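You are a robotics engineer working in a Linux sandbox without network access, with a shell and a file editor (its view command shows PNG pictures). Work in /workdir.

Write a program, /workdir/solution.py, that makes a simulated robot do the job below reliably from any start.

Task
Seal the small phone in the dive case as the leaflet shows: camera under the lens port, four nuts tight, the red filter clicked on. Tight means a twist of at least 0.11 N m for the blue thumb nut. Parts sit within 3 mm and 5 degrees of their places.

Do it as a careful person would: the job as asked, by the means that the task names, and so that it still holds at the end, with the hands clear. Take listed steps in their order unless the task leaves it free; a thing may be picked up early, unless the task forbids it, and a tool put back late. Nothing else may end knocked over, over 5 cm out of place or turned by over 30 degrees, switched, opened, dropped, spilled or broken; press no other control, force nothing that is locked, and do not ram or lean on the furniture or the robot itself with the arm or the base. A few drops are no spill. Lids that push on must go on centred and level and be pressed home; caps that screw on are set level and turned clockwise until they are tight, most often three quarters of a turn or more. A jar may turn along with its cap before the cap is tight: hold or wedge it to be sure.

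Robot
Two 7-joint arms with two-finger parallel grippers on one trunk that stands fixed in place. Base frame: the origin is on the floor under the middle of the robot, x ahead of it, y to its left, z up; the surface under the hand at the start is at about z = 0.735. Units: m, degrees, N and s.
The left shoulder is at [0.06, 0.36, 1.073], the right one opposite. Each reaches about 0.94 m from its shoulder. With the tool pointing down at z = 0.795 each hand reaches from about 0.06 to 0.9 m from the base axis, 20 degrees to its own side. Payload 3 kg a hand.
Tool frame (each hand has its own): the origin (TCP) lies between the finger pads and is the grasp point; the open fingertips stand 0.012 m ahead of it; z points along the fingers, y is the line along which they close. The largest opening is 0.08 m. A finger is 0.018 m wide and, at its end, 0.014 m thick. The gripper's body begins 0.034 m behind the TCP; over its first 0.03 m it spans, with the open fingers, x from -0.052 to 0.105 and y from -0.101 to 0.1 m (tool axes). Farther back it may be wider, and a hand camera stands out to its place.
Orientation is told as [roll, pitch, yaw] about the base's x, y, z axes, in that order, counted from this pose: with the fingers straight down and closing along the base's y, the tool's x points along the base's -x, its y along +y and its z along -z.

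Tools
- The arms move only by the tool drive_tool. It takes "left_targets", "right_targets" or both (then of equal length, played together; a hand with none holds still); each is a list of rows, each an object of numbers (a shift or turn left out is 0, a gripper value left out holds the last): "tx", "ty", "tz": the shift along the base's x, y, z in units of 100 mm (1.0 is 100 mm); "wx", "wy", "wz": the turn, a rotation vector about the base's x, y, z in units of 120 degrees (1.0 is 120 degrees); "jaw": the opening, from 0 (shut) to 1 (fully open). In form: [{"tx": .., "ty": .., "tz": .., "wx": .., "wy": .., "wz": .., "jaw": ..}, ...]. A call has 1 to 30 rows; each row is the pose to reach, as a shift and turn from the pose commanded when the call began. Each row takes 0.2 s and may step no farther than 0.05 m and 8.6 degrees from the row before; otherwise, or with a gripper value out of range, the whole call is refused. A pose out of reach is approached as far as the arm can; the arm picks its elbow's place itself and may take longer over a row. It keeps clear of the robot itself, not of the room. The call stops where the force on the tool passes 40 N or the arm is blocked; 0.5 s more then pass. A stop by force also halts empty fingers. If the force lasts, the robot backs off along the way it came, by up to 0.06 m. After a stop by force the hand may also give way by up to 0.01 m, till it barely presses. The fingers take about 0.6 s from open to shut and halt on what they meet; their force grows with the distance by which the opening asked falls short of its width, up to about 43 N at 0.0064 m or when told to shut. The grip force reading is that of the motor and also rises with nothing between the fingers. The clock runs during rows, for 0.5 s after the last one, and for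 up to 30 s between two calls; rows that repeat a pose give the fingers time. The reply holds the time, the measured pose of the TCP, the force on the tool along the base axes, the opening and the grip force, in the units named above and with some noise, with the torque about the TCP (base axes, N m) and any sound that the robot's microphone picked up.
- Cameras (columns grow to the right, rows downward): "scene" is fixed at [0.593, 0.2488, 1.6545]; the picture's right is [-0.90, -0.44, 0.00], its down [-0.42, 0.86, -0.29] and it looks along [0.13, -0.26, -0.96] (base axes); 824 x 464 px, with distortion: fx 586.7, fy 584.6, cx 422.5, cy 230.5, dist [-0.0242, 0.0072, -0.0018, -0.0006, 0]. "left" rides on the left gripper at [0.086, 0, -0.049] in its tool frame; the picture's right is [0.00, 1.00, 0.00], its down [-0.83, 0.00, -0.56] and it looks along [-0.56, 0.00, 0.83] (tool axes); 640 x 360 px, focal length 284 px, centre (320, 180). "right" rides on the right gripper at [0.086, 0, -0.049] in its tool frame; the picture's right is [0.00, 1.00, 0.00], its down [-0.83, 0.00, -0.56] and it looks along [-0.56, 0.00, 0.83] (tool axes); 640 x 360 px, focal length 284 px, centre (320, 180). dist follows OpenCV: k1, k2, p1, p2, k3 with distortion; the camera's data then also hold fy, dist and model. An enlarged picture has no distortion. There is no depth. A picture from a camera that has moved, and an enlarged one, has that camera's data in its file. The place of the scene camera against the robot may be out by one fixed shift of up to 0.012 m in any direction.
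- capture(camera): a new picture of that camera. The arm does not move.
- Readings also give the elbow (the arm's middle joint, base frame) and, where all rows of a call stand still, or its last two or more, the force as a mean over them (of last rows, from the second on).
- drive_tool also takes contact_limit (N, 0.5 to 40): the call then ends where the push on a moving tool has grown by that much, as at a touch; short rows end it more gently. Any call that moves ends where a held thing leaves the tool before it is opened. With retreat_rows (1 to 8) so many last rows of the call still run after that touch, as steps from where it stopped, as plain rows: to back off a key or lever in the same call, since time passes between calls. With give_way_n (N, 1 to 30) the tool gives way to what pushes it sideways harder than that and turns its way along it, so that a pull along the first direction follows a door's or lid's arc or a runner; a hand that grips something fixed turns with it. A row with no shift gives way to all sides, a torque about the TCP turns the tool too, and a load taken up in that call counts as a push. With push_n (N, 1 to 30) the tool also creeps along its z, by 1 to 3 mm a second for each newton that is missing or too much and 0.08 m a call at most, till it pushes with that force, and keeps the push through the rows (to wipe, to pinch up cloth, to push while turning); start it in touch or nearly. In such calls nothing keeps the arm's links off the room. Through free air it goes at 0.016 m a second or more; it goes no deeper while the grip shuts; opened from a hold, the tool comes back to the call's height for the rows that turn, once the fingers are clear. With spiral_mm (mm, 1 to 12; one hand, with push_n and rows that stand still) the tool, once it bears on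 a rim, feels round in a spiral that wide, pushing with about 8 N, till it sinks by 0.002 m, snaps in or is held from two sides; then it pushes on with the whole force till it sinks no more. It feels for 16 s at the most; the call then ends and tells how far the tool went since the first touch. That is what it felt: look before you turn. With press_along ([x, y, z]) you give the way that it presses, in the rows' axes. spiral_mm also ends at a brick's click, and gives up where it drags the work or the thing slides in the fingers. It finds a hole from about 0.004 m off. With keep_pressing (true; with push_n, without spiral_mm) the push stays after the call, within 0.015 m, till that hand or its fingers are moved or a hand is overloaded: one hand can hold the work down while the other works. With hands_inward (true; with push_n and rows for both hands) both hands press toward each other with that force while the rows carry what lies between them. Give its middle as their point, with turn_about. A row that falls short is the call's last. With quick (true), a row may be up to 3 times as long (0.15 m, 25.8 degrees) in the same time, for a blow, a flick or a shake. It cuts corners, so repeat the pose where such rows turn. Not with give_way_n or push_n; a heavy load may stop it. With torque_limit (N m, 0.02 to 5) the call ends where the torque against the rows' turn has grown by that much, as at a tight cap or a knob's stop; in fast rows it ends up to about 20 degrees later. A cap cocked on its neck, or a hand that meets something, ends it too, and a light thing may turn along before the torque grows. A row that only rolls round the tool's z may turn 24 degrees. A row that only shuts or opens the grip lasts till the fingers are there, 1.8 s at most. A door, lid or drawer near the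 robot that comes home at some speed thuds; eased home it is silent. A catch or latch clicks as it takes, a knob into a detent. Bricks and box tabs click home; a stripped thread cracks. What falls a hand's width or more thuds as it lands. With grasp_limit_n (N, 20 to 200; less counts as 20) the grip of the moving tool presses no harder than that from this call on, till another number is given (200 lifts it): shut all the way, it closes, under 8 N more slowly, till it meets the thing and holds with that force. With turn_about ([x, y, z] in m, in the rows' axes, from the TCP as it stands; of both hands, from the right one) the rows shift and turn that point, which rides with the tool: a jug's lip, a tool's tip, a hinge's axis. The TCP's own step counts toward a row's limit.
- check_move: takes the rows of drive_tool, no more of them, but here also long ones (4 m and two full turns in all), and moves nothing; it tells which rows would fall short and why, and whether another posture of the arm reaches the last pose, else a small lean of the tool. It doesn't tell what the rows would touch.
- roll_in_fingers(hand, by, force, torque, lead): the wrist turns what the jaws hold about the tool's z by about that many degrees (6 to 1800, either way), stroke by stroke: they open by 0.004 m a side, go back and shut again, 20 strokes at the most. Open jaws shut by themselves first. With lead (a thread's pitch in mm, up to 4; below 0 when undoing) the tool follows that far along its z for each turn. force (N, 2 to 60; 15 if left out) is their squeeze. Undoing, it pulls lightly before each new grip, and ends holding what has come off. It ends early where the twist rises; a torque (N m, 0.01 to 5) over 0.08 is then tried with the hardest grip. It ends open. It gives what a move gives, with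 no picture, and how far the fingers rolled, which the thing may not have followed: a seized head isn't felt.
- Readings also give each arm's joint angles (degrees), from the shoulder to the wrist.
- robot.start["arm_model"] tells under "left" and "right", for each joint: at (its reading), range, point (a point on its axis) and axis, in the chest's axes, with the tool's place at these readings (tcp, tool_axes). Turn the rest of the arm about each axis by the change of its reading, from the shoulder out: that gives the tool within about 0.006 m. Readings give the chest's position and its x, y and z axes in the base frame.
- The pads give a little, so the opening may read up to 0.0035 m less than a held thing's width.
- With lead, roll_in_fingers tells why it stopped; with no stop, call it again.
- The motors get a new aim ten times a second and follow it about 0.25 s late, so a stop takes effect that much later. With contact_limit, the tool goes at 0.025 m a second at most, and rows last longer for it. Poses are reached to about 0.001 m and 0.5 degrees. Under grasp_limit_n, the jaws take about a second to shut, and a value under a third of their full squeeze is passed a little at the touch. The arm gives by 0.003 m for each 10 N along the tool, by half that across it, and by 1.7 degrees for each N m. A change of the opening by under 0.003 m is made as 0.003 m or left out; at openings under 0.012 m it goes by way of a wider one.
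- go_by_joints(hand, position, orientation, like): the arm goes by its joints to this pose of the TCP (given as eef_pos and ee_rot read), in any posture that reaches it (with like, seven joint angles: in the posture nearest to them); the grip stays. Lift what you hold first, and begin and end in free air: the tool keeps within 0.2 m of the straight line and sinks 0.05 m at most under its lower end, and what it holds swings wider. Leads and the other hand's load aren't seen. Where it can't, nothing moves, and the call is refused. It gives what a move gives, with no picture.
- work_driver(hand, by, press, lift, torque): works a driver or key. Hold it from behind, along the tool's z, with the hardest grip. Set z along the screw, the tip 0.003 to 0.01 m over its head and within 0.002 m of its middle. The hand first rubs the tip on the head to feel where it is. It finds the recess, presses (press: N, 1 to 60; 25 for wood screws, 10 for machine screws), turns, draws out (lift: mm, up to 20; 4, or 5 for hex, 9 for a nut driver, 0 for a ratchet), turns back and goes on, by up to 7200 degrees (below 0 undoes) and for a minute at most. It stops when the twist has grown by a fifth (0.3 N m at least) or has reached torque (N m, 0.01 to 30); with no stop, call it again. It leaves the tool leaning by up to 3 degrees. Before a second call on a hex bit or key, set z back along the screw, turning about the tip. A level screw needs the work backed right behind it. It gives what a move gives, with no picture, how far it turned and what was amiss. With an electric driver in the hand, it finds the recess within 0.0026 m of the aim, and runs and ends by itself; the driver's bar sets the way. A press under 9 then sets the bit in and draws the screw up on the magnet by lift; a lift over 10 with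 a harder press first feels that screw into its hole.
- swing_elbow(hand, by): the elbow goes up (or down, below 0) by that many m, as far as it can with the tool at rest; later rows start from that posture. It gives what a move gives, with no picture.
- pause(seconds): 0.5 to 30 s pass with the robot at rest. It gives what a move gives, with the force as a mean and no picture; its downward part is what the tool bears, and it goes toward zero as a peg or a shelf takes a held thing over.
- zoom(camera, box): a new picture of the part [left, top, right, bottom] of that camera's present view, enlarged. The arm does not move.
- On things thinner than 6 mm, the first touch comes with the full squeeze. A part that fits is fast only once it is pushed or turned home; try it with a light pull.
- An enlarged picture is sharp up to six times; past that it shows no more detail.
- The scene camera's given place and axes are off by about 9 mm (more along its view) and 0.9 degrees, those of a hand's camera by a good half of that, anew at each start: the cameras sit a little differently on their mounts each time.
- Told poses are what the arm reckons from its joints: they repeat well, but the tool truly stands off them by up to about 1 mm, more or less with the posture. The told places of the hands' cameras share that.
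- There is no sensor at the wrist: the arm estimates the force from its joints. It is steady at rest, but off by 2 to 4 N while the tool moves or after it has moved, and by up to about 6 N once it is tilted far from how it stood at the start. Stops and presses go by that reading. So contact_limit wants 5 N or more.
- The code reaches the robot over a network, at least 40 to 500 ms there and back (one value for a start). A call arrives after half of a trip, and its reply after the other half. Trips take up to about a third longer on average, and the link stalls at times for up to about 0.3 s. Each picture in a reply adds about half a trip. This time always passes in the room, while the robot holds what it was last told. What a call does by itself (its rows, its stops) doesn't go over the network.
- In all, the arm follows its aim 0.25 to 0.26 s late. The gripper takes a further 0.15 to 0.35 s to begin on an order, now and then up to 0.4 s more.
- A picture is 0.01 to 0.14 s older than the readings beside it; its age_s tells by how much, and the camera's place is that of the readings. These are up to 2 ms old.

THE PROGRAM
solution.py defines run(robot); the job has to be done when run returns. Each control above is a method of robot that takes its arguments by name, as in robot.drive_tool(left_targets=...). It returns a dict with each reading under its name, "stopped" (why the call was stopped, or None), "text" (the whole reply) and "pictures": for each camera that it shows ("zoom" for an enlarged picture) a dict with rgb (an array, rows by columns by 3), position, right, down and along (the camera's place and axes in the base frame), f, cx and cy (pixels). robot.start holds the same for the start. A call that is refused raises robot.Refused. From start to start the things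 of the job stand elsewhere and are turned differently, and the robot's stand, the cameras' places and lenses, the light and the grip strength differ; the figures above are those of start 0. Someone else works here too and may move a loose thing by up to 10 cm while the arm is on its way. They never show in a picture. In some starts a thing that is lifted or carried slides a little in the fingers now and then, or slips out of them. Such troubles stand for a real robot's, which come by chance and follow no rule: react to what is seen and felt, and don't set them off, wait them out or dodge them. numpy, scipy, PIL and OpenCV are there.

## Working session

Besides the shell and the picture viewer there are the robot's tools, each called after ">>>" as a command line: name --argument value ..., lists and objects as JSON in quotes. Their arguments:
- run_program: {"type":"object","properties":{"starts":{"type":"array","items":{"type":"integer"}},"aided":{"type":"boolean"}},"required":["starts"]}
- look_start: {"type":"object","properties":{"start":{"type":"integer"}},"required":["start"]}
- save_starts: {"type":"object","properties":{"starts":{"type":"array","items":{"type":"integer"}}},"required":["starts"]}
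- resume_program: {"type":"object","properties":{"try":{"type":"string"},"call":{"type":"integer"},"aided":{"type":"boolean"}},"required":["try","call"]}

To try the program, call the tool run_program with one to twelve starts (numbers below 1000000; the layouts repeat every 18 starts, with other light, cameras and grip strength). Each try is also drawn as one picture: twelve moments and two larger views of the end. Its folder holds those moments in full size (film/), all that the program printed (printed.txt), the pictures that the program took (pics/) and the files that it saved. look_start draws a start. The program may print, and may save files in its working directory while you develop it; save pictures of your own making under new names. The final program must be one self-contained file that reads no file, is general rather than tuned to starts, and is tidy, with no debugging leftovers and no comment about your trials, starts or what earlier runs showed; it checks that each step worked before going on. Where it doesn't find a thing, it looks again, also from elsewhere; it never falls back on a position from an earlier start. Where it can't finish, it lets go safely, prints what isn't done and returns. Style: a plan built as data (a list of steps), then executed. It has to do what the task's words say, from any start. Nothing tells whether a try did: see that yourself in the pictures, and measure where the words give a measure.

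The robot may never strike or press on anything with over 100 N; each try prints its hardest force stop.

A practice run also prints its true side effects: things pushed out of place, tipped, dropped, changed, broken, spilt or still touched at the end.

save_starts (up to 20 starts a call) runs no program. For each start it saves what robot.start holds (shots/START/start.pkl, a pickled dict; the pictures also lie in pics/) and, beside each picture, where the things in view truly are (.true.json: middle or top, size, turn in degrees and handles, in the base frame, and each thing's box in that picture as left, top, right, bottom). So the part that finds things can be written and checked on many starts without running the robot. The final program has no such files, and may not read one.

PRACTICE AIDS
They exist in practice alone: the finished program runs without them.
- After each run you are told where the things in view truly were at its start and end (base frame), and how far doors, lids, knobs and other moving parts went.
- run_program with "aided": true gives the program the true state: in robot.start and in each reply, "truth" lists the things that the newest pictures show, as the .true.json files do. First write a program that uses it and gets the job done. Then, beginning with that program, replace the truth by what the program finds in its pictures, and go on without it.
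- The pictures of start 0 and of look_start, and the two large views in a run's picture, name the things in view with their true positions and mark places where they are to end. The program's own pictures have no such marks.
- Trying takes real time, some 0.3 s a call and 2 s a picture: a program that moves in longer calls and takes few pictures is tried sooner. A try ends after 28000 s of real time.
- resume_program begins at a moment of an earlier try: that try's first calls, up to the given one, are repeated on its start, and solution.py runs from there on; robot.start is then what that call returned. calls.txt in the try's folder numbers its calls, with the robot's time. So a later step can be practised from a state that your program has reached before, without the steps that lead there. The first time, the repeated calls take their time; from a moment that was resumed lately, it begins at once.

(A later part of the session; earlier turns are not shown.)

View /workdir/w/m0.png

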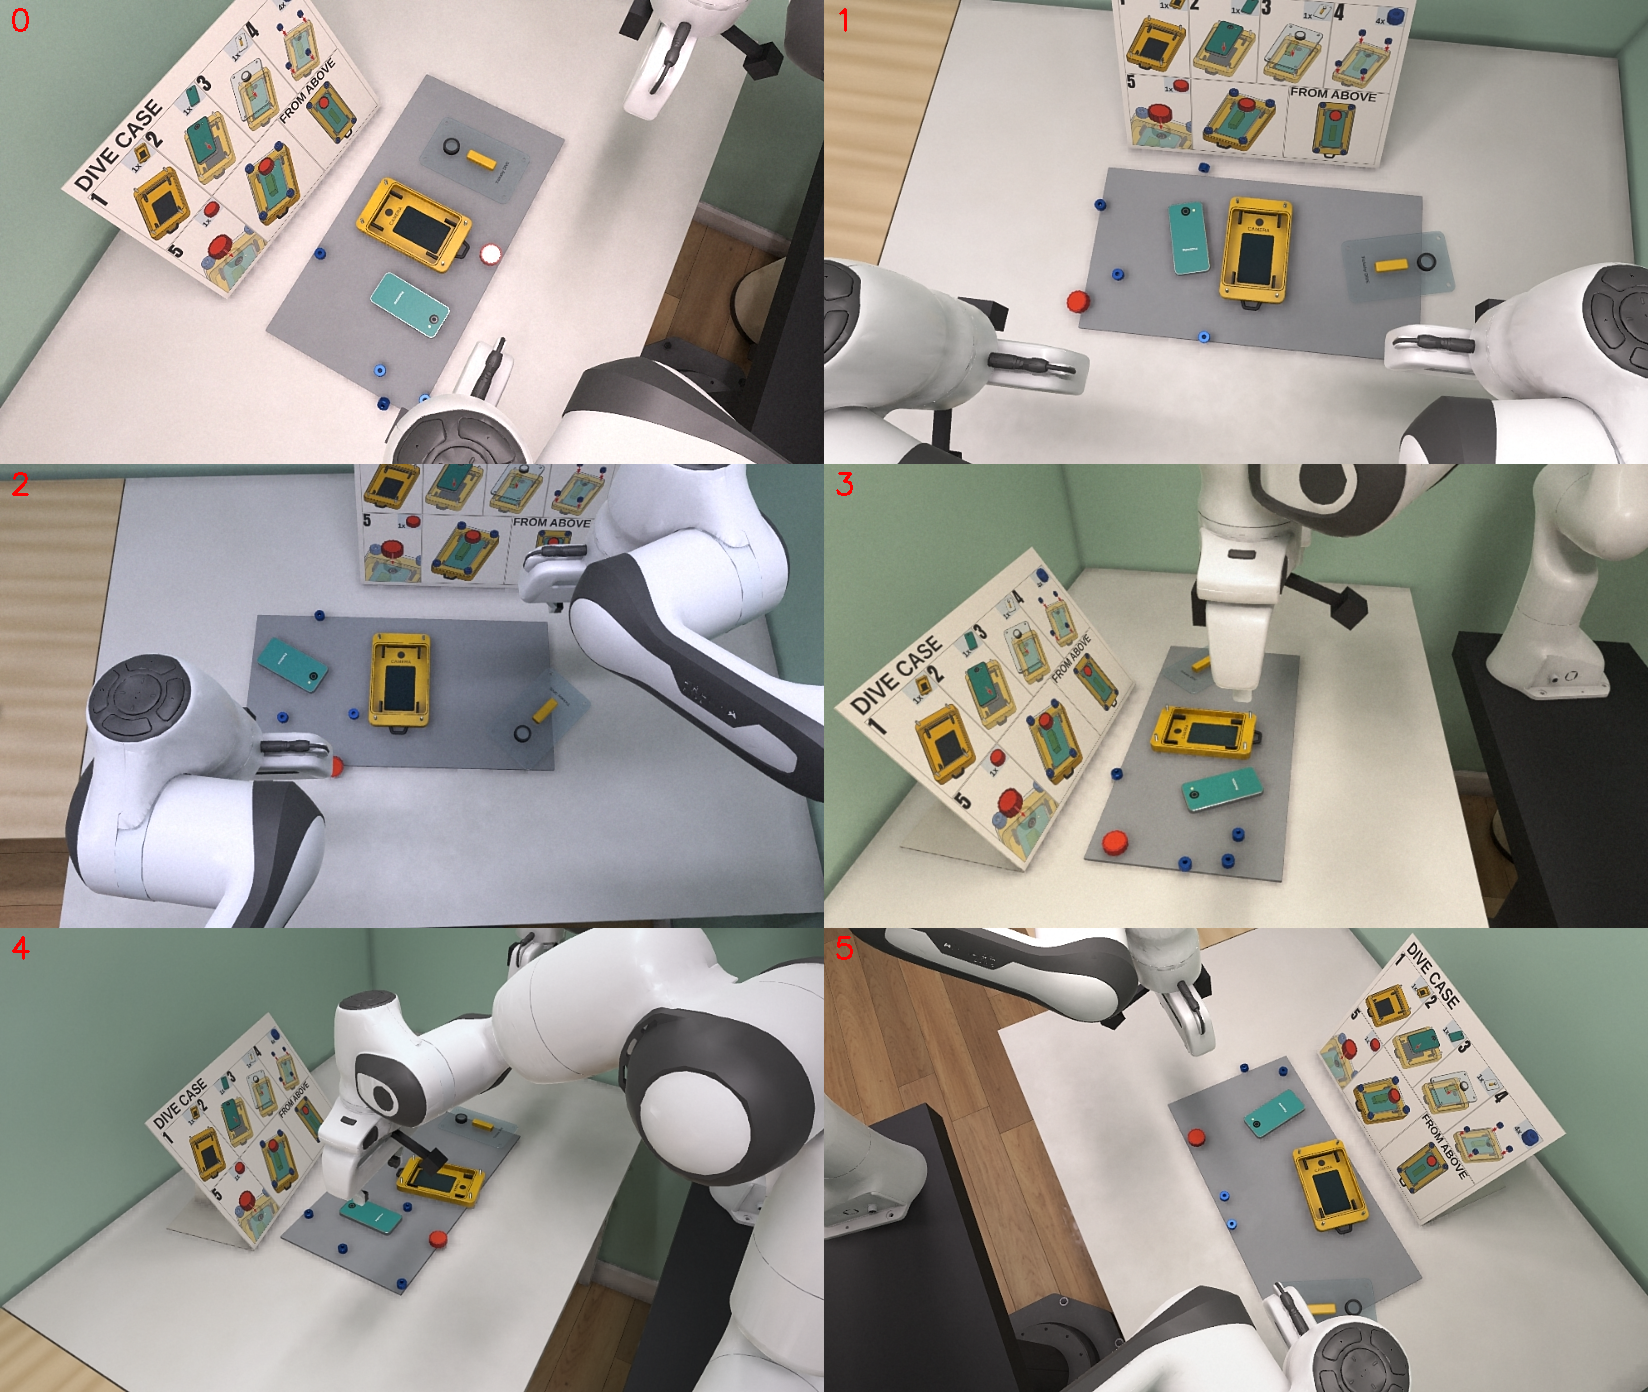

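View /workdir/w/m1.png

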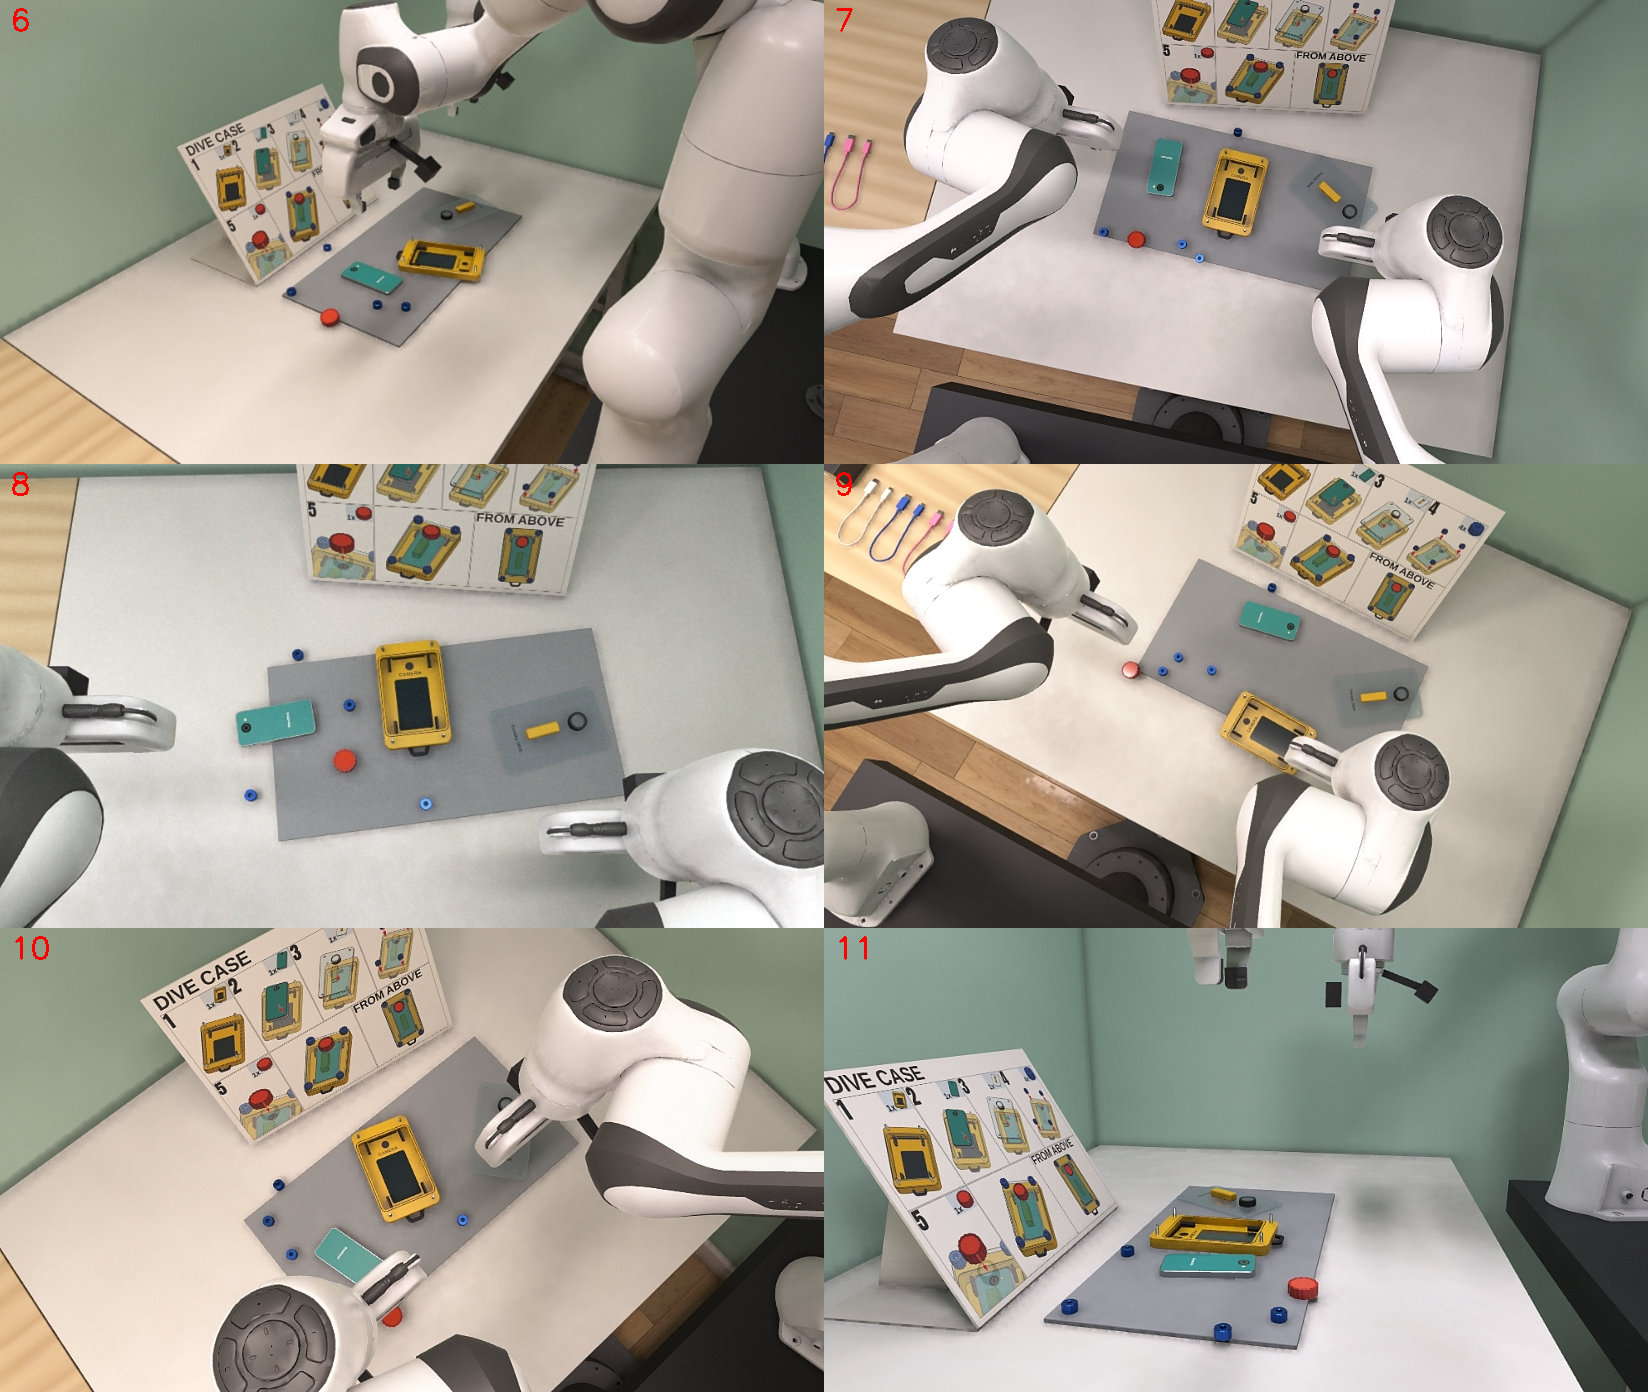

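View /workdir/w/m2.png

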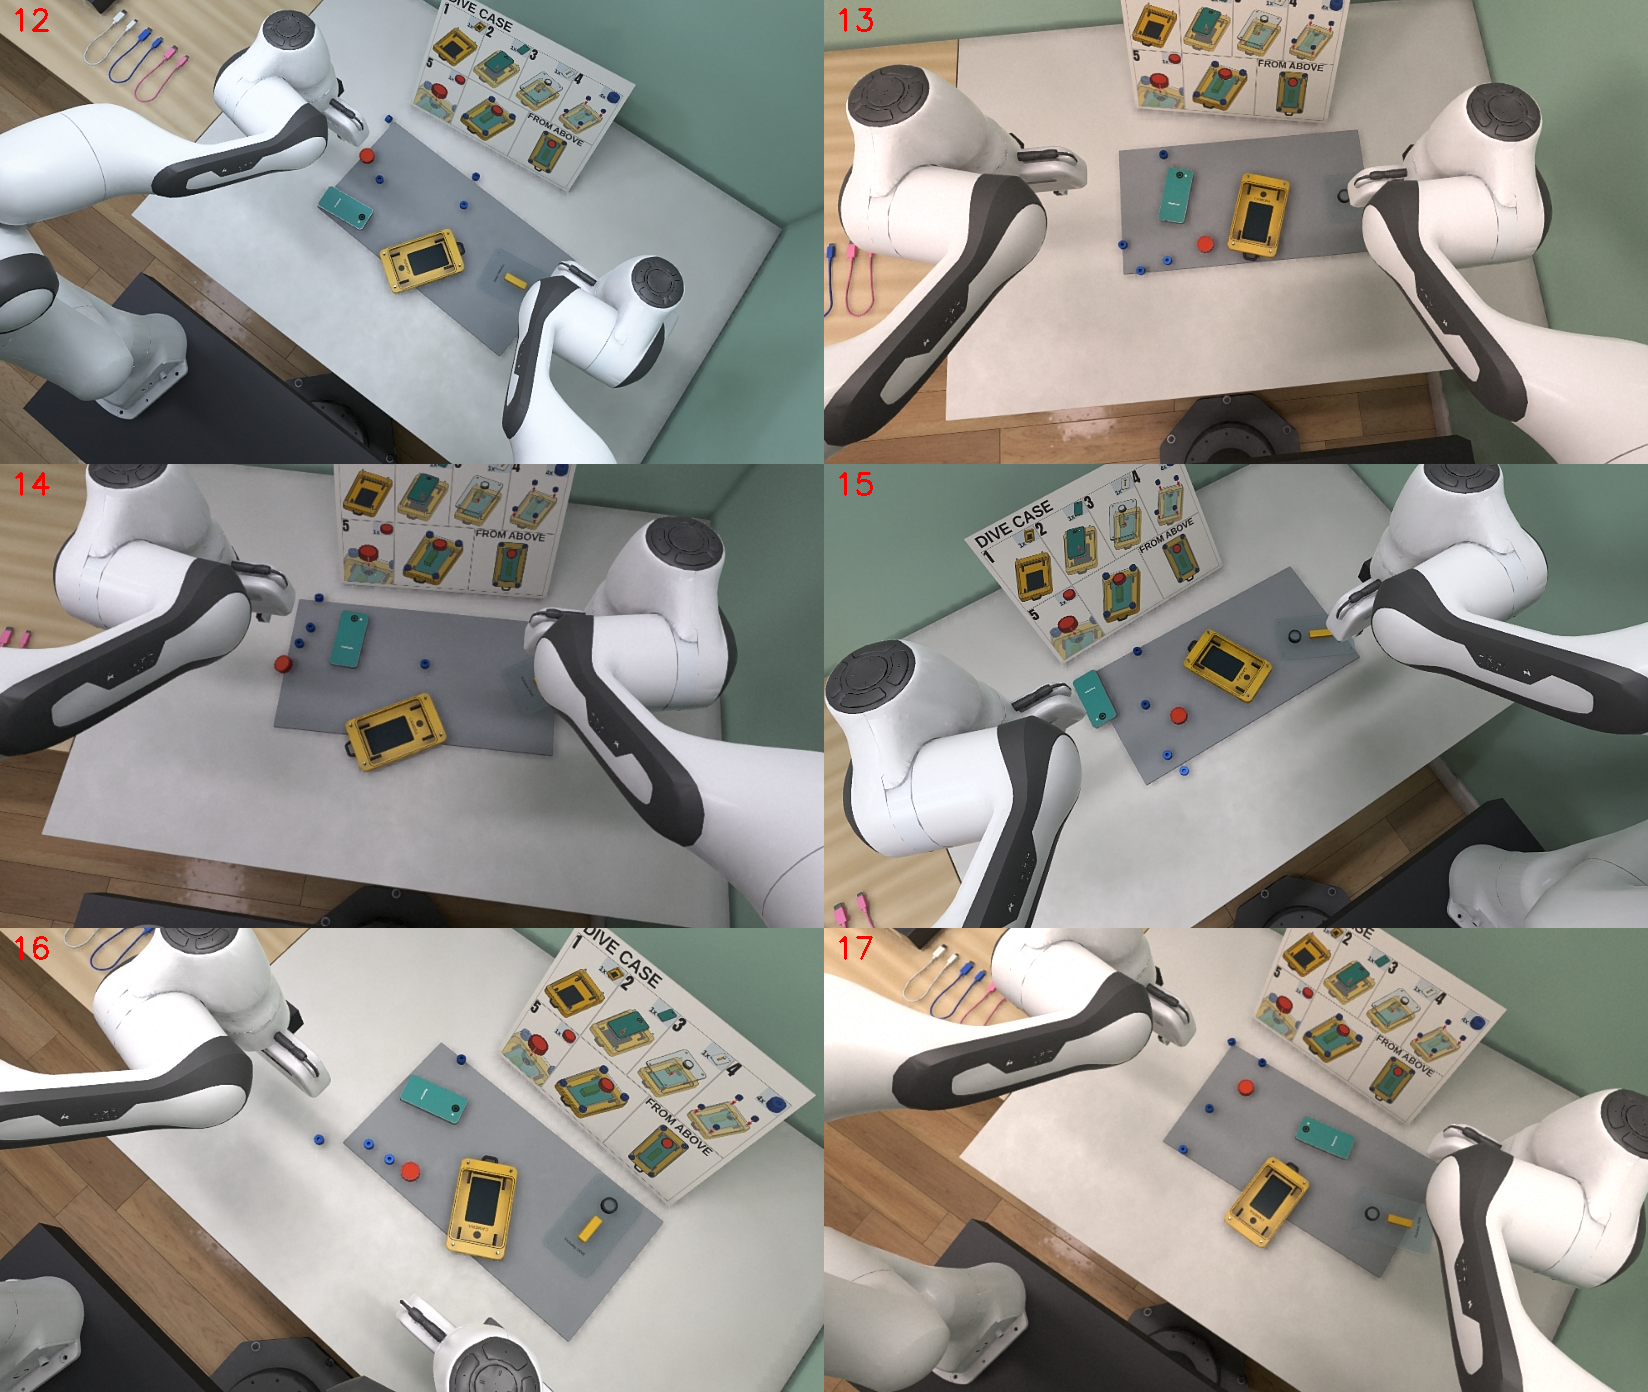

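```bash
cd /workdir; cat > w/lib0.py <<'E'
import numpy as np, cv2, pickle, json
from scipy.spatial.transform import Rotation as Rot
R0=np.diag([-1.,1,-1])
def rpy(r,p,y): return Rot.from_euler('xyz',[r,p,y],degrees=True).as_matrix()@R0
class Rig:
    def __init__(s,robot):
        s.r=robot; s.last=robot.start; s.n=0
    def pose(s,h):
        return np.array(s.last[h+'_eef_pos']), rpy(*s.last[h+'_ee_rot'])
    def call(s,name,**k):
        out=getattr(s.r,name)(**k)
        if 'left_eef_pos' in out: s.last=out
        return out
    def move(s,h,p=None,R=None,jaw=None,step=0.03,astep=8.0,hold=1,**k):
        p0,Ra=s.pose(h)
        p=p0 if p is None else np.array(p,float); R=Ra if R is None else R
        d=p-p0; w=Rot.from_matrix(R@Ra.T).as_rotvec(degrees=True)
        n=int(max(1,np.ceil(np.linalg.norm(d)/step),np.ceil(np.linalg.norm(w)/astep)))
        done=0
        while done<n:
            m=min(28,n-done)
            rows=[]
            for i in list(range(1,m+1))+[m]*hold:
                t=d*i/n*10; u=w*i/n/120
                row=dict(tx=t[0],ty=t[1],tz=t[2],wx=u[0],wy=u[1],wz=u[2])
                if jaw is not None: row['jaw']=jaw
                rows.append({a:float(b) for a,b in row.items()})
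            out=s.call('drive_tool',**{h+'_targets':rows},**k)
            done+=m
            if out['stopped']: print('stopped',out['stopped']); break
        return out
    def snap(s,cam,name,box=None):
        out=s.r.capture(camera=cam) if box is None else s.r.zoom(camera=cam,box=[int(b) for b in box])
        pic=out['pictures'][cam if box is None else 'zoom']
        cv2.imwrite(name+'.png',pic['rgb'][:,:,::-1])
        d={k:v for k,v in out.items() if k!='pictures'}
        pickle.dump((pic,d,s.last.get('left_eef_pos'),s.last.get('left_ee_rot'),s.last.get('right_eef_pos'),s.last.get('right_ee_rot')),open(name+'.pkl','wb'))
        return pic,out
def proj(pic,X):
    d=np.array(X)-pic['position']
    z=d@pic['along']
    return np.stack([pic['cx']+pic['f']*(d@pic['right'])/z,pic['cy']+pic['f']*(d@pic['down'])/z],-1)
CAM=np.array([0.086,0,-0.049]); ALONG=np.array([-0.5631,0,0.8264])
def view(X,dist,R):
    return np.array(X)-R@(CAM+ALONG*dist)
E
cat w/lib0.py > solution.py; cat >> solution.py <<'E'
def run(robot):
    g=Rig(robot)
    print(robot.start['truth'])
    g.snap('scene','leaf1',[60,20,400,300])
    g.snap('scene','leaf2',[120,130,240,250])
    R=rpy(0,-34,0)
    out=g.move('left',view([0.741,0,0.756],0.22,R),R)
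    print(out['text']); print(out.keys(), out['pictures'].keys())
    pic,out=g.snap('left','h0'); print(out['text']); print(out.keys())
    pic,out=g.snap('left','h1',[220,40,420,320]); print(out['text']); print({k:(v if k!='rgb' else v.shape) for k,v in pic.items()})
    R=rpy(0,34,0)
    out=g.move('left',view([0.741,0,0.756],0.22,rpy(0,0,0)),rpy(0,0,0))
    out=g.move('left',view([0.741,0,0.756],0.22,R),R)
    print(out['text'])
    g.snap('left','h2');
    g.snap('left','h3',[220,40,420,320])
E
```

```text
(no output)
```

>>> run_program --starts '[0]' --aided true

```text
start 0: the program ran to its end; ended at 10 s after 9 calls; force stops 0; side effects: none; picture: runs/002_start0/film.png
truly, at the start (base frame, m): dive housing middle [0.741, 0.0, 0.756], turned -93.0 degrees; small teal phone middle [0.696, 0.119, 0.745], turned 85.0 degrees; clear housing lid middle [0.71, -0.15, 0.75], turned -92.0 degrees; blue thumb nut middle [0.664, 0.269, 0.745], turned 28.0 degrees; blue thumb nut middle [0.691, 0.229, 0.746], turned 174.0 degrees; blue thumb nut middle [0.611, 0.237, 0.746], turned -15.0 degrees; blue thumb nut middle [0.862, 0.109, 0.746], turned 175.0 degrees; red lens filter middle [0.617, -0.009, 0.747], turned -2.0 degrees; dive case board middle [0.734, 0.0, 0.738], turned -93.0 degrees
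truly, at the end (base frame, m): dive housing middle [0.741, 0.0, 0.756], turned -93.0 degrees; small teal phone middle [0.696, 0.119, 0.745], turned 85.0 degrees; clear housing lid middle [0.71, -0.15, 0.75], turned -92.0 degrees; blue thumb nut middle [0.664, 0.269, 0.745], turned 28.0 degrees; blue thumb nut middle [0.691, 0.229, 0.746], turned 174.0 degrees; blue thumb nut middle [0.611, 0.237, 0.746], turned -15.0 degrees; blue thumb nut middle [0.862, 0.109, 0.746], turned 175.0 degrees; red lens filter middle [0.617, -0.009, 0.747], turned -2.0 degrees; dive case board middle [0.734, 0.0, 0.738], turned -93.0 degrees; dive case leaflet middle [1.025, 0.017, 0.868], turned -98.0 degrees
: -93.0, 'tilt': 0, 'foot_top_z': [0.735, 0.741]}]
time_s: 4.3
left_eef_pos: [0.6353, -0.0003, 0.8449]
left_ee_rot: [-0.3, -34.1, 0.2]
left_ft_force: [-0.5, -2.9, -1.7]
left_moment: [-0.23, -0.28, 0.52]
left_finger_gap: 0.08
left_grip_force: 0.1
left_joint angles: [43.9, 35.8, -15.1, 110.6, -59.6, 10.7, 90.6]
left_elbow: [0.2551, 0.203, 1.2831]
right_eef_pos: [0.5336, -0.2072, 1.0639]
right_ee_rot: [0.2, 0.1, -0.3]
right_ft_force: [-0.7, 1.6, 1.4]
right_moment: [-0.2, -0.1, -0.05]
right_finger_gap: 0.08
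right_grip_force: 0.1
right_joint angles: [11.7, -8.0, 5.9, 128.9, 1.2, 59.1, 17.3]
right_elbow: [0.095, -0.3441, 1.397]
left joints allow a turn about the tool's z of: [300.0, -120.0]
chest position: [0.0001, 0.0001, 1.0731]
chest axes: [[1.0, -0.0001, 0.0], [0.0001, 1.0, 0.0], [0.0, 0.0, 1.0]]
dict_keys(['stopped', 'text', 'time_s', 'left_eef_pos', 'left_ee_rot', 'left_ft_force', 'left_moment', 'left_finger_gap', 'left_grip_force', 'left_joint angles', 'left_elbow', 'right_eef_pos', 'right_ee_rot', 'right_ft_force', 'right_moment', 'right_finger_gap', 'right_grip_force', 'right_joint angles', 'right_elbow', "left joints allow a turn about the tool's z of", 'chest position', 'chest axes', 'truth', 'pictures']) dict_keys([])
taken
dict_keys(['stopped', 'text', 'taken', 'truth', 'pictures'])
1.29 times; it has an f, cx and cy of its own
{'position': array([ 5.367e-01, -3.000e-04,  8.371e-01]), 'right': array([-3.0e-04,  1.0e+00, -4.6e-03]), 'down': array([0.3689, 0.0045, 0.9295]), 'along': array([ 0.9295, -0.0014, -0.3689]), 'f': 365.0, 'cx': 320.0, 'cy': 180.0, 'age_s': 0.037, 'rgb': (360, 640, 3)}
time_s: 8.8
left_eef_pos: [0.7322, 0.0004, 0.8876]
left_ee_rot: [0.2, 12.5, -0.1]
left_ft_force: [0.1, -0.3, -0.5]
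left_moment: [-0.27, 0.01, 0.11]
left_finger_gap: 0.08
left_grip_force: 0.1
left_joint angles: [20.0, 68.5, 18.5, 36.2, -11.4, 87.9, 30.1]
left_elbow: [0.3539, 0.225, 1.1158]
left hand out of reach, approached as far as the arm can: row 2 (row 2: the arm is stretched; short by 0.003 m and 1.0 degrees)
right_eef_pos: [0.5339, -0.207, 1.064]
right_ee_rot: [0.2, 0.1, -0.3]
right_ft_force: [-2.2, 1.4, 1.9]
right_moment: [-0.2, -0.26, -0.04]
right_finger_gap: 0.08
right_grip_force: 0.1
right_joint angles: [11.7, -8.0, 5.9, 128.8, 1.2, 59.1, 17.3]
right_elbow: [0.095, -0.3441, 1.397]
left joints allow a turn about the tool's z of: [240.0, -90.0]
chest position: [0.0002, 0.0001, 1.0731]
chest axes: [[1.0, 0.0, -0.0001], [0.0, 1.0, 0.0], [0.0001, 0.0, 1.0]]
```

```bash
cd /workdir; ls -R runs/002_start0; ls; cat runs/002_start0/calls.txt; head -c 3000 runs/002_start0/printed.txt
```

```text
runs/002_start0:
calls.txt
film
film.png
h0.pkl
h0.png
h1.pkl
h1.png
h2.pkl
h2.png
h3.pkl
h3.png
leaf1.pkl
leaf1.png
leaf2.pkl
leaf2.png
pics
printed.txt
solution.py

runs/002_start0/film:
00_0s.png
01_0s.png
02_0s.png
03_5s.png
04_5s.png
05_5s.png
06_5s.png
07_5s.png
08_5s.png
09_10s.png
10_10s.png
11_10s.png

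runs/002_start0/pics:
000_left.json
000_left.png
000_right.json
000_right.png
000_scene.json
000_scene.png
001_zoom.json
001_zoom.png
002_zoom.json
002_zoom.png
004_left.json
004_left.png
005_zoom.json
005_zoom.png
009_left.json
009_left.png
010_zoom.json
010_zoom.png
pics
runs
shots
solution.py
start0
w
1 0.2 s zoom
2 0.6 s zoom
3 4.3 s drive_tool
4 4.7 s capture
5 5.2 s zoom
6 7.4 s drive_tool
7 8.8 s drive_tool
8 9.2 s capture
9 9.7 s zoom
[{'name': 'dive housing', 'centre': [0.741, 0.0, 0.756], 'size': [0.1, 0.181, 0.03], 'yaw': -93.0, 'tilt': 0, 'foot_top_z': [0.741, 0.771]}, {'name': 'small teal phone', 'centre': [0.696, 0.119, 0.745], 'size': [0.056, 0.118, 0.009], 'yaw': 85.0, 'tilt': 0, 'foot_top_z': [0.741, 0.75]}, {'name': 'clear housing lid', 'centre': [0.71, -0.15, 0.75], 'size': [0.1, 0.166, 0.018], 'yaw': -92.0, 'tilt': 0, 'foot_top_z': [0.741, 0.759]}, {'name': 'blue thumb nut', 'centre': [0.664, 0.269, 0.745], 'size': [0.018, 0.018, 0.011], 'yaw': 28.0, 'tilt': 43, 'foot_top_z': [0.733, 0.757]}, {'name': 'blue thumb nut', 'centre': [0.691, 0.229, 0.746], 'size': [0.018, 0.018, 0.011], 'yaw': 174.0, 'tilt': 0, 'foot_top_z': [0.741, 0.752]}, {'name': 'blue thumb nut', 'centre': [0.611, 0.237, 0.746], 'size': [0.018, 0.018, 0.011], 'yaw': -15.0, 'tilt': 0, 'foot_top_z': [0.741, 0.752]}, {'name': 'blue thumb nut', 'centre': [0.862, 0.109, 0.746], 'size': [0.018, 0.018, 0.011], 'yaw': 175.0, 'tilt': 0, 'foot_top_z': [0.741, 0.752]}, {'name': 'red lens filter', 'centre': [0.617, -0.009, 0.747], 'size': [0.035, 0.035, 0.013], 'yaw': -2.0, 'tilt': 0, 'foot_top_z': [0.741, 0.754]}, {'name': 'dive case board', 'centre': [0.734, 0.0, 0.738], 'size': [0.52, 0.27, 0.006], 'yaw': -93.0, 'tilt': 0, 'foot_top_z': [0.735, 0.741]}]
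time_s: 4.3
left_eef_pos: [0.6353, -0.0003, 0.8449]
left_ee_rot: [-0.3, -34.1, 0.2]
left_ft_force: [-0.5, -2.9, -1.7]
left_moment: [-0.23, -0.28, 0.52]
left_finger_gap: 0.08
left_grip_force: 0.1
left_joint angles: [43.9, 35.8, -15.1, 110.6, -59.6, 10.7, 90.6]
left_elbow: [0.2551, 0.203, 1.2831]
right_eef_pos: [0.5336, -0.2072, 1.0639]
right_ee_rot: [0.2, 0.1, -0.3]
right_ft_force: [-0.7, 1.6, 1.4]
right_moment: [-0.2, -0.1, -0.05]
right_finger_gap: 0.08
right_grip_force: 0.1
right_joint angles: [11.7, -8.0, 5.9, 128.9, 1.2, 59.1, 17.3]
right_elbow: [0.095, -0.3441, 1.397]
left joints allow a turn about the tool's z of: [300.0, -120.0]
chest position: [0.0001, 0.0001, 1.0731]
chest axes: [[1.0, -0.0001, 0.0], [0.0001, 1.0, 0.0], [0.0, 0.0, 1.0]]
dict_keys(['stopped', 'text', 'time_s', 'left_eef_pos', 'left_ee_rot', 'left_ft_force', 'left_moment', 'left_finger_gap', 'left_grip_force', 'left_joint angles', 'left_elbow', 'right_eef_pos', 'right_ee_rot', 'right_ft_force', 'right_moment', 'right_finger_gap', 'right_grip_force', 'right_joint angles', 'right_elbow', "left joints allow a turn about the tool's z of", 'chest position', 'chest axes', 'truth', 'pictures']) dict_keys([])
taken
dict_keys(['stopped', 'text', 'taken', 'truth', 'pictures'])
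1.29 times; it has an f, cx and cy of its own
{'position': array([ 5.367e-01, -3.000e-04,  8.371e-01]), 'right': array([-3.0e-04,  1.0e+00, -4.6e-03]), 'down': array([0.3689, 0.0045, 0.9295]), 'along': array([ 0.9295, -0.0014, -0.3689]), 'f': 365.0, 'cx': 320.0, 'cy': 180.0, 'age_s': 0.037, 'rgb': (360, 640, 3)}
time_s: 8.8
left_eef_pos: [0.7322, 0.0004, 0.8876]
left_ee_rot: [0.2, 12.5, -0.1]
left_ft_force: [0.1, -0.3, -0.
```

```bash
cd /workdir/runs/002_start0; python3 -c "
import cv2,numpy as np
a=[cv2.imread(n+'.png') for n in ['leaf1','leaf2','h0','h1','h2','h3']]
print([x.shape for x in a])
a=[cv2.resize(x,(824,464)) for x in a]
cv2.imwrite('/workdir/w/v.png',np.vstack([np.hstack(a[i:i+2]) for i in (0,2,4)]))"
```

```text
[(460, 824, 3), (460, 824, 3), (360, 640, 3), (360, 640, 3), (360, 640, 3), (360, 640, 3)]
```

View /workdir/w/v.png

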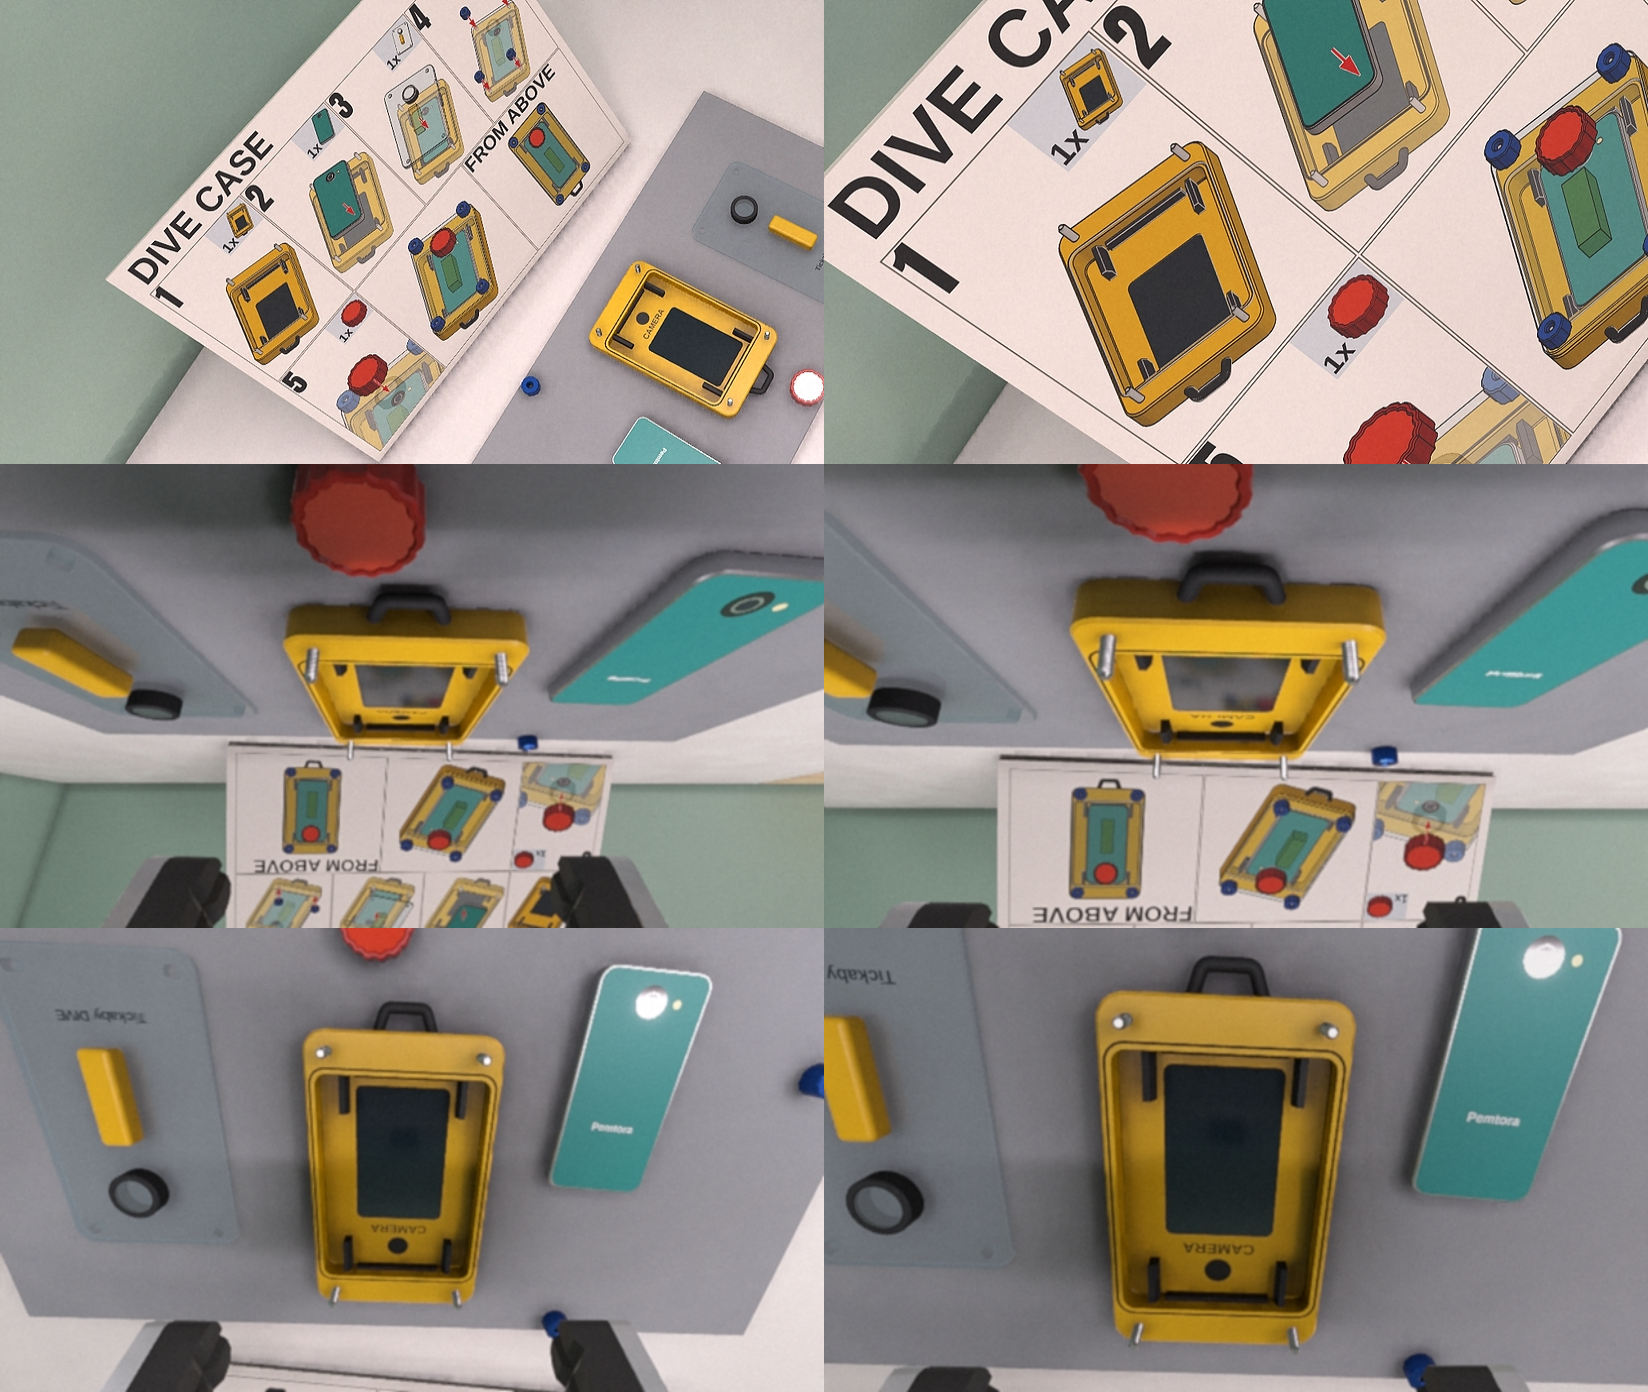

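```bash
cd /workdir; cat >> w/lib0.py <<'E'
def mosaic(g,cam,name,box,k):
    W,H=(824,464) if cam=='scene' else (640,360)
    tw,th=W/k,H/k
    nx=int(np.ceil((box[2]-box[0])/tw)); ny=int(np.ceil((box[3]-box[1])/th))
    tiles=[]
    for j in range(ny):
        for i in range(nx):
            l=box[0]+i*tw; t=box[1]+j*th
            out=g.r.zoom(camera=cam,box=[l,t,min(W,l+tw),min(H,t+th)])
            tiles.append(out['pictures']['zoom'])
    pickle.dump((tiles,{k:v for k,v in g.last.items() if k!='pictures'},out.get('truth')),open(name+'.pkl','wb'))
    f=tiles[0]['f']
    ox=min(-t['cx']*f/t['f'] for t in tiles); oy=min(-t['cy']*f/t['f'] for t in tiles)
    big=np.zeros((int(ny*H*1.05),int(nx*W*1.05),3),np.uint8)
    for t in tiles:
        s=f/t['f']
        M=np.array([[s,0,-t['cx']*s-ox],[0,s,-t['cy']*s-oy]])
        im=cv2.warpAffine(t['rgb'],M,big.shape[1::-1]); m=cv2.warpAffine(np.ones_like(t['rgb']),M,big.shape[1::-1],flags=cv2.INTER_NEAREST)
        big=np.where(m>0,im,big)
    cv2.imwrite(name+'.png',big[:,:,::-1])
    print(name,[(t['f'],t['cx'],t['cy'],t['along'].tolist()) for t in tiles[:3]])
E
cat w/lib0.py > solution.py; cat >> solution.py <<'E'
def run(robot):
    g=Rig(robot)
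    T={t['name']:t for t in robot.start['truth']}
    H=np.array(T['dive housing']['centre'])
    R=rpy(0,20,0)
    g.move('left',view(H,0.17,R),R)
    g.snap('left','a0')
    mosaic(g,'left','hous',[200,0,520,360],4)
    R=rpy(0,-30,0)
    g.move('left',view([0.93,-0.02,0.868],0.33,R),R)
    g.snap('left','a1')
    mosaic(g,'left','leaf',[100,0,526,360],3)
    R=rpy(0,20,0)
    g.move('left',view(T['small teal phone']['centre'],0.14,R),R)
    g.snap('left','a2')
    g.move('left',[0.55,0.3,1.0],rpy(0,0,0))
    g.move('right',view(T['clear housing lid']['centre'],0.17,R),R)
    g.snap('right','a3')
    mosaic(g,'right','lid',[160,0,480,360],4)
E
```

```text
(no output)
```

>>> run_program --starts '[7]' --aided true

```text
start 7: the program ran to its end; ended at 17 s after 31 calls; force stops 0; side effects: none; picture: runs/003_start7/film.png
truly, at the start (base frame, m): dive housing middle [0.65, -0.011, 0.756], turned -93.0 degrees; small teal phone middle [0.681, 0.141, 0.745], turned 91.0 degrees; clear housing lid middle [0.686, -0.207, 0.75], turned 147.0 degrees; blue thumb nut middle [0.533, 0.072, 0.746], turned 127.0 degrees; blue thumb nut middle [0.512, 0.031, 0.746], turned 70.0 degrees; blue thumb nut middle [0.526, 0.232, 0.746], turned 157.0 degrees; blue thumb nut middle [0.784, 0.01, 0.744], turned -109.0 degrees; red lens filter middle [0.524, 0.163, 0.747], turned 35.0 degrees; dive case board middle [0.642, -0.01, 0.738], turned -93.0 degrees; dive case leaflet middle [0.941, -0.022, 0.868], turned -82.0 degrees
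truly, at the end (base frame, m): dive housing middle [0.65, -0.011, 0.756], turned -93.0 degrees; small teal phone middle [0.681, 0.141, 0.745], turned 91.0 degrees; clear housing lid middle [0.686, -0.207, 0.75], turned 147.0 degrees; blue thumb nut middle [0.533, 0.072, 0.746], turned 127.0 degrees; blue thumb nut middle [0.512, 0.031, 0.746], turned 70.0 degrees; blue thumb nut middle [0.526, 0.232, 0.746], turned 157.0 degrees; blue thumb nut middle [0.784, 0.01, 0.744], turned -109.0 degrees; red lens filter middle [0.524, 0.163, 0.747], turned 35.0 degrees; dive case board middle [0.642, -0.01, 0.738], turned -93.0 degrees; dive case leaflet middle [0.941, -0.022, 0.868], turned -82.0 degrees
hous [(1135.6, 480.0, 720.0, [0.2443, 0.0014, -0.9697]), (1135.6, -160.0, 720.0, [0.2445, 0.0013, -0.9696]), (1135.6, 480.0, 360.0, [0.2446, 0.0013, -0.9696])]
leaf [(851.7, 660.0, 540.0, [0.8974, -0.0025, -0.4412]), (851.4, 20.1, 539.8, [0.8973, -0.0023, -0.4414]), (851.7, 660.0, 180.0, [0.8973, -0.0023, -0.4416])]
lid [(1135.6, 640.0, 720.0, [0.2465, -0.0, -0.9691]), (1135.6, 0.0, 720.0, [0.2467, 0.0001, -0.9691]), (1135.6, 640.0, 360.0, [0.2467, 0.0001, -0.9691])]
```

```bash
cd /workdir/runs/003_start7; python3 -c "
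import cv2,numpy as np
a=cv2.imread('leaf.png'); cv2.imwrite('/workdir/w/v.png',a[::-1,::-1])"
```

```text
(no output)
```

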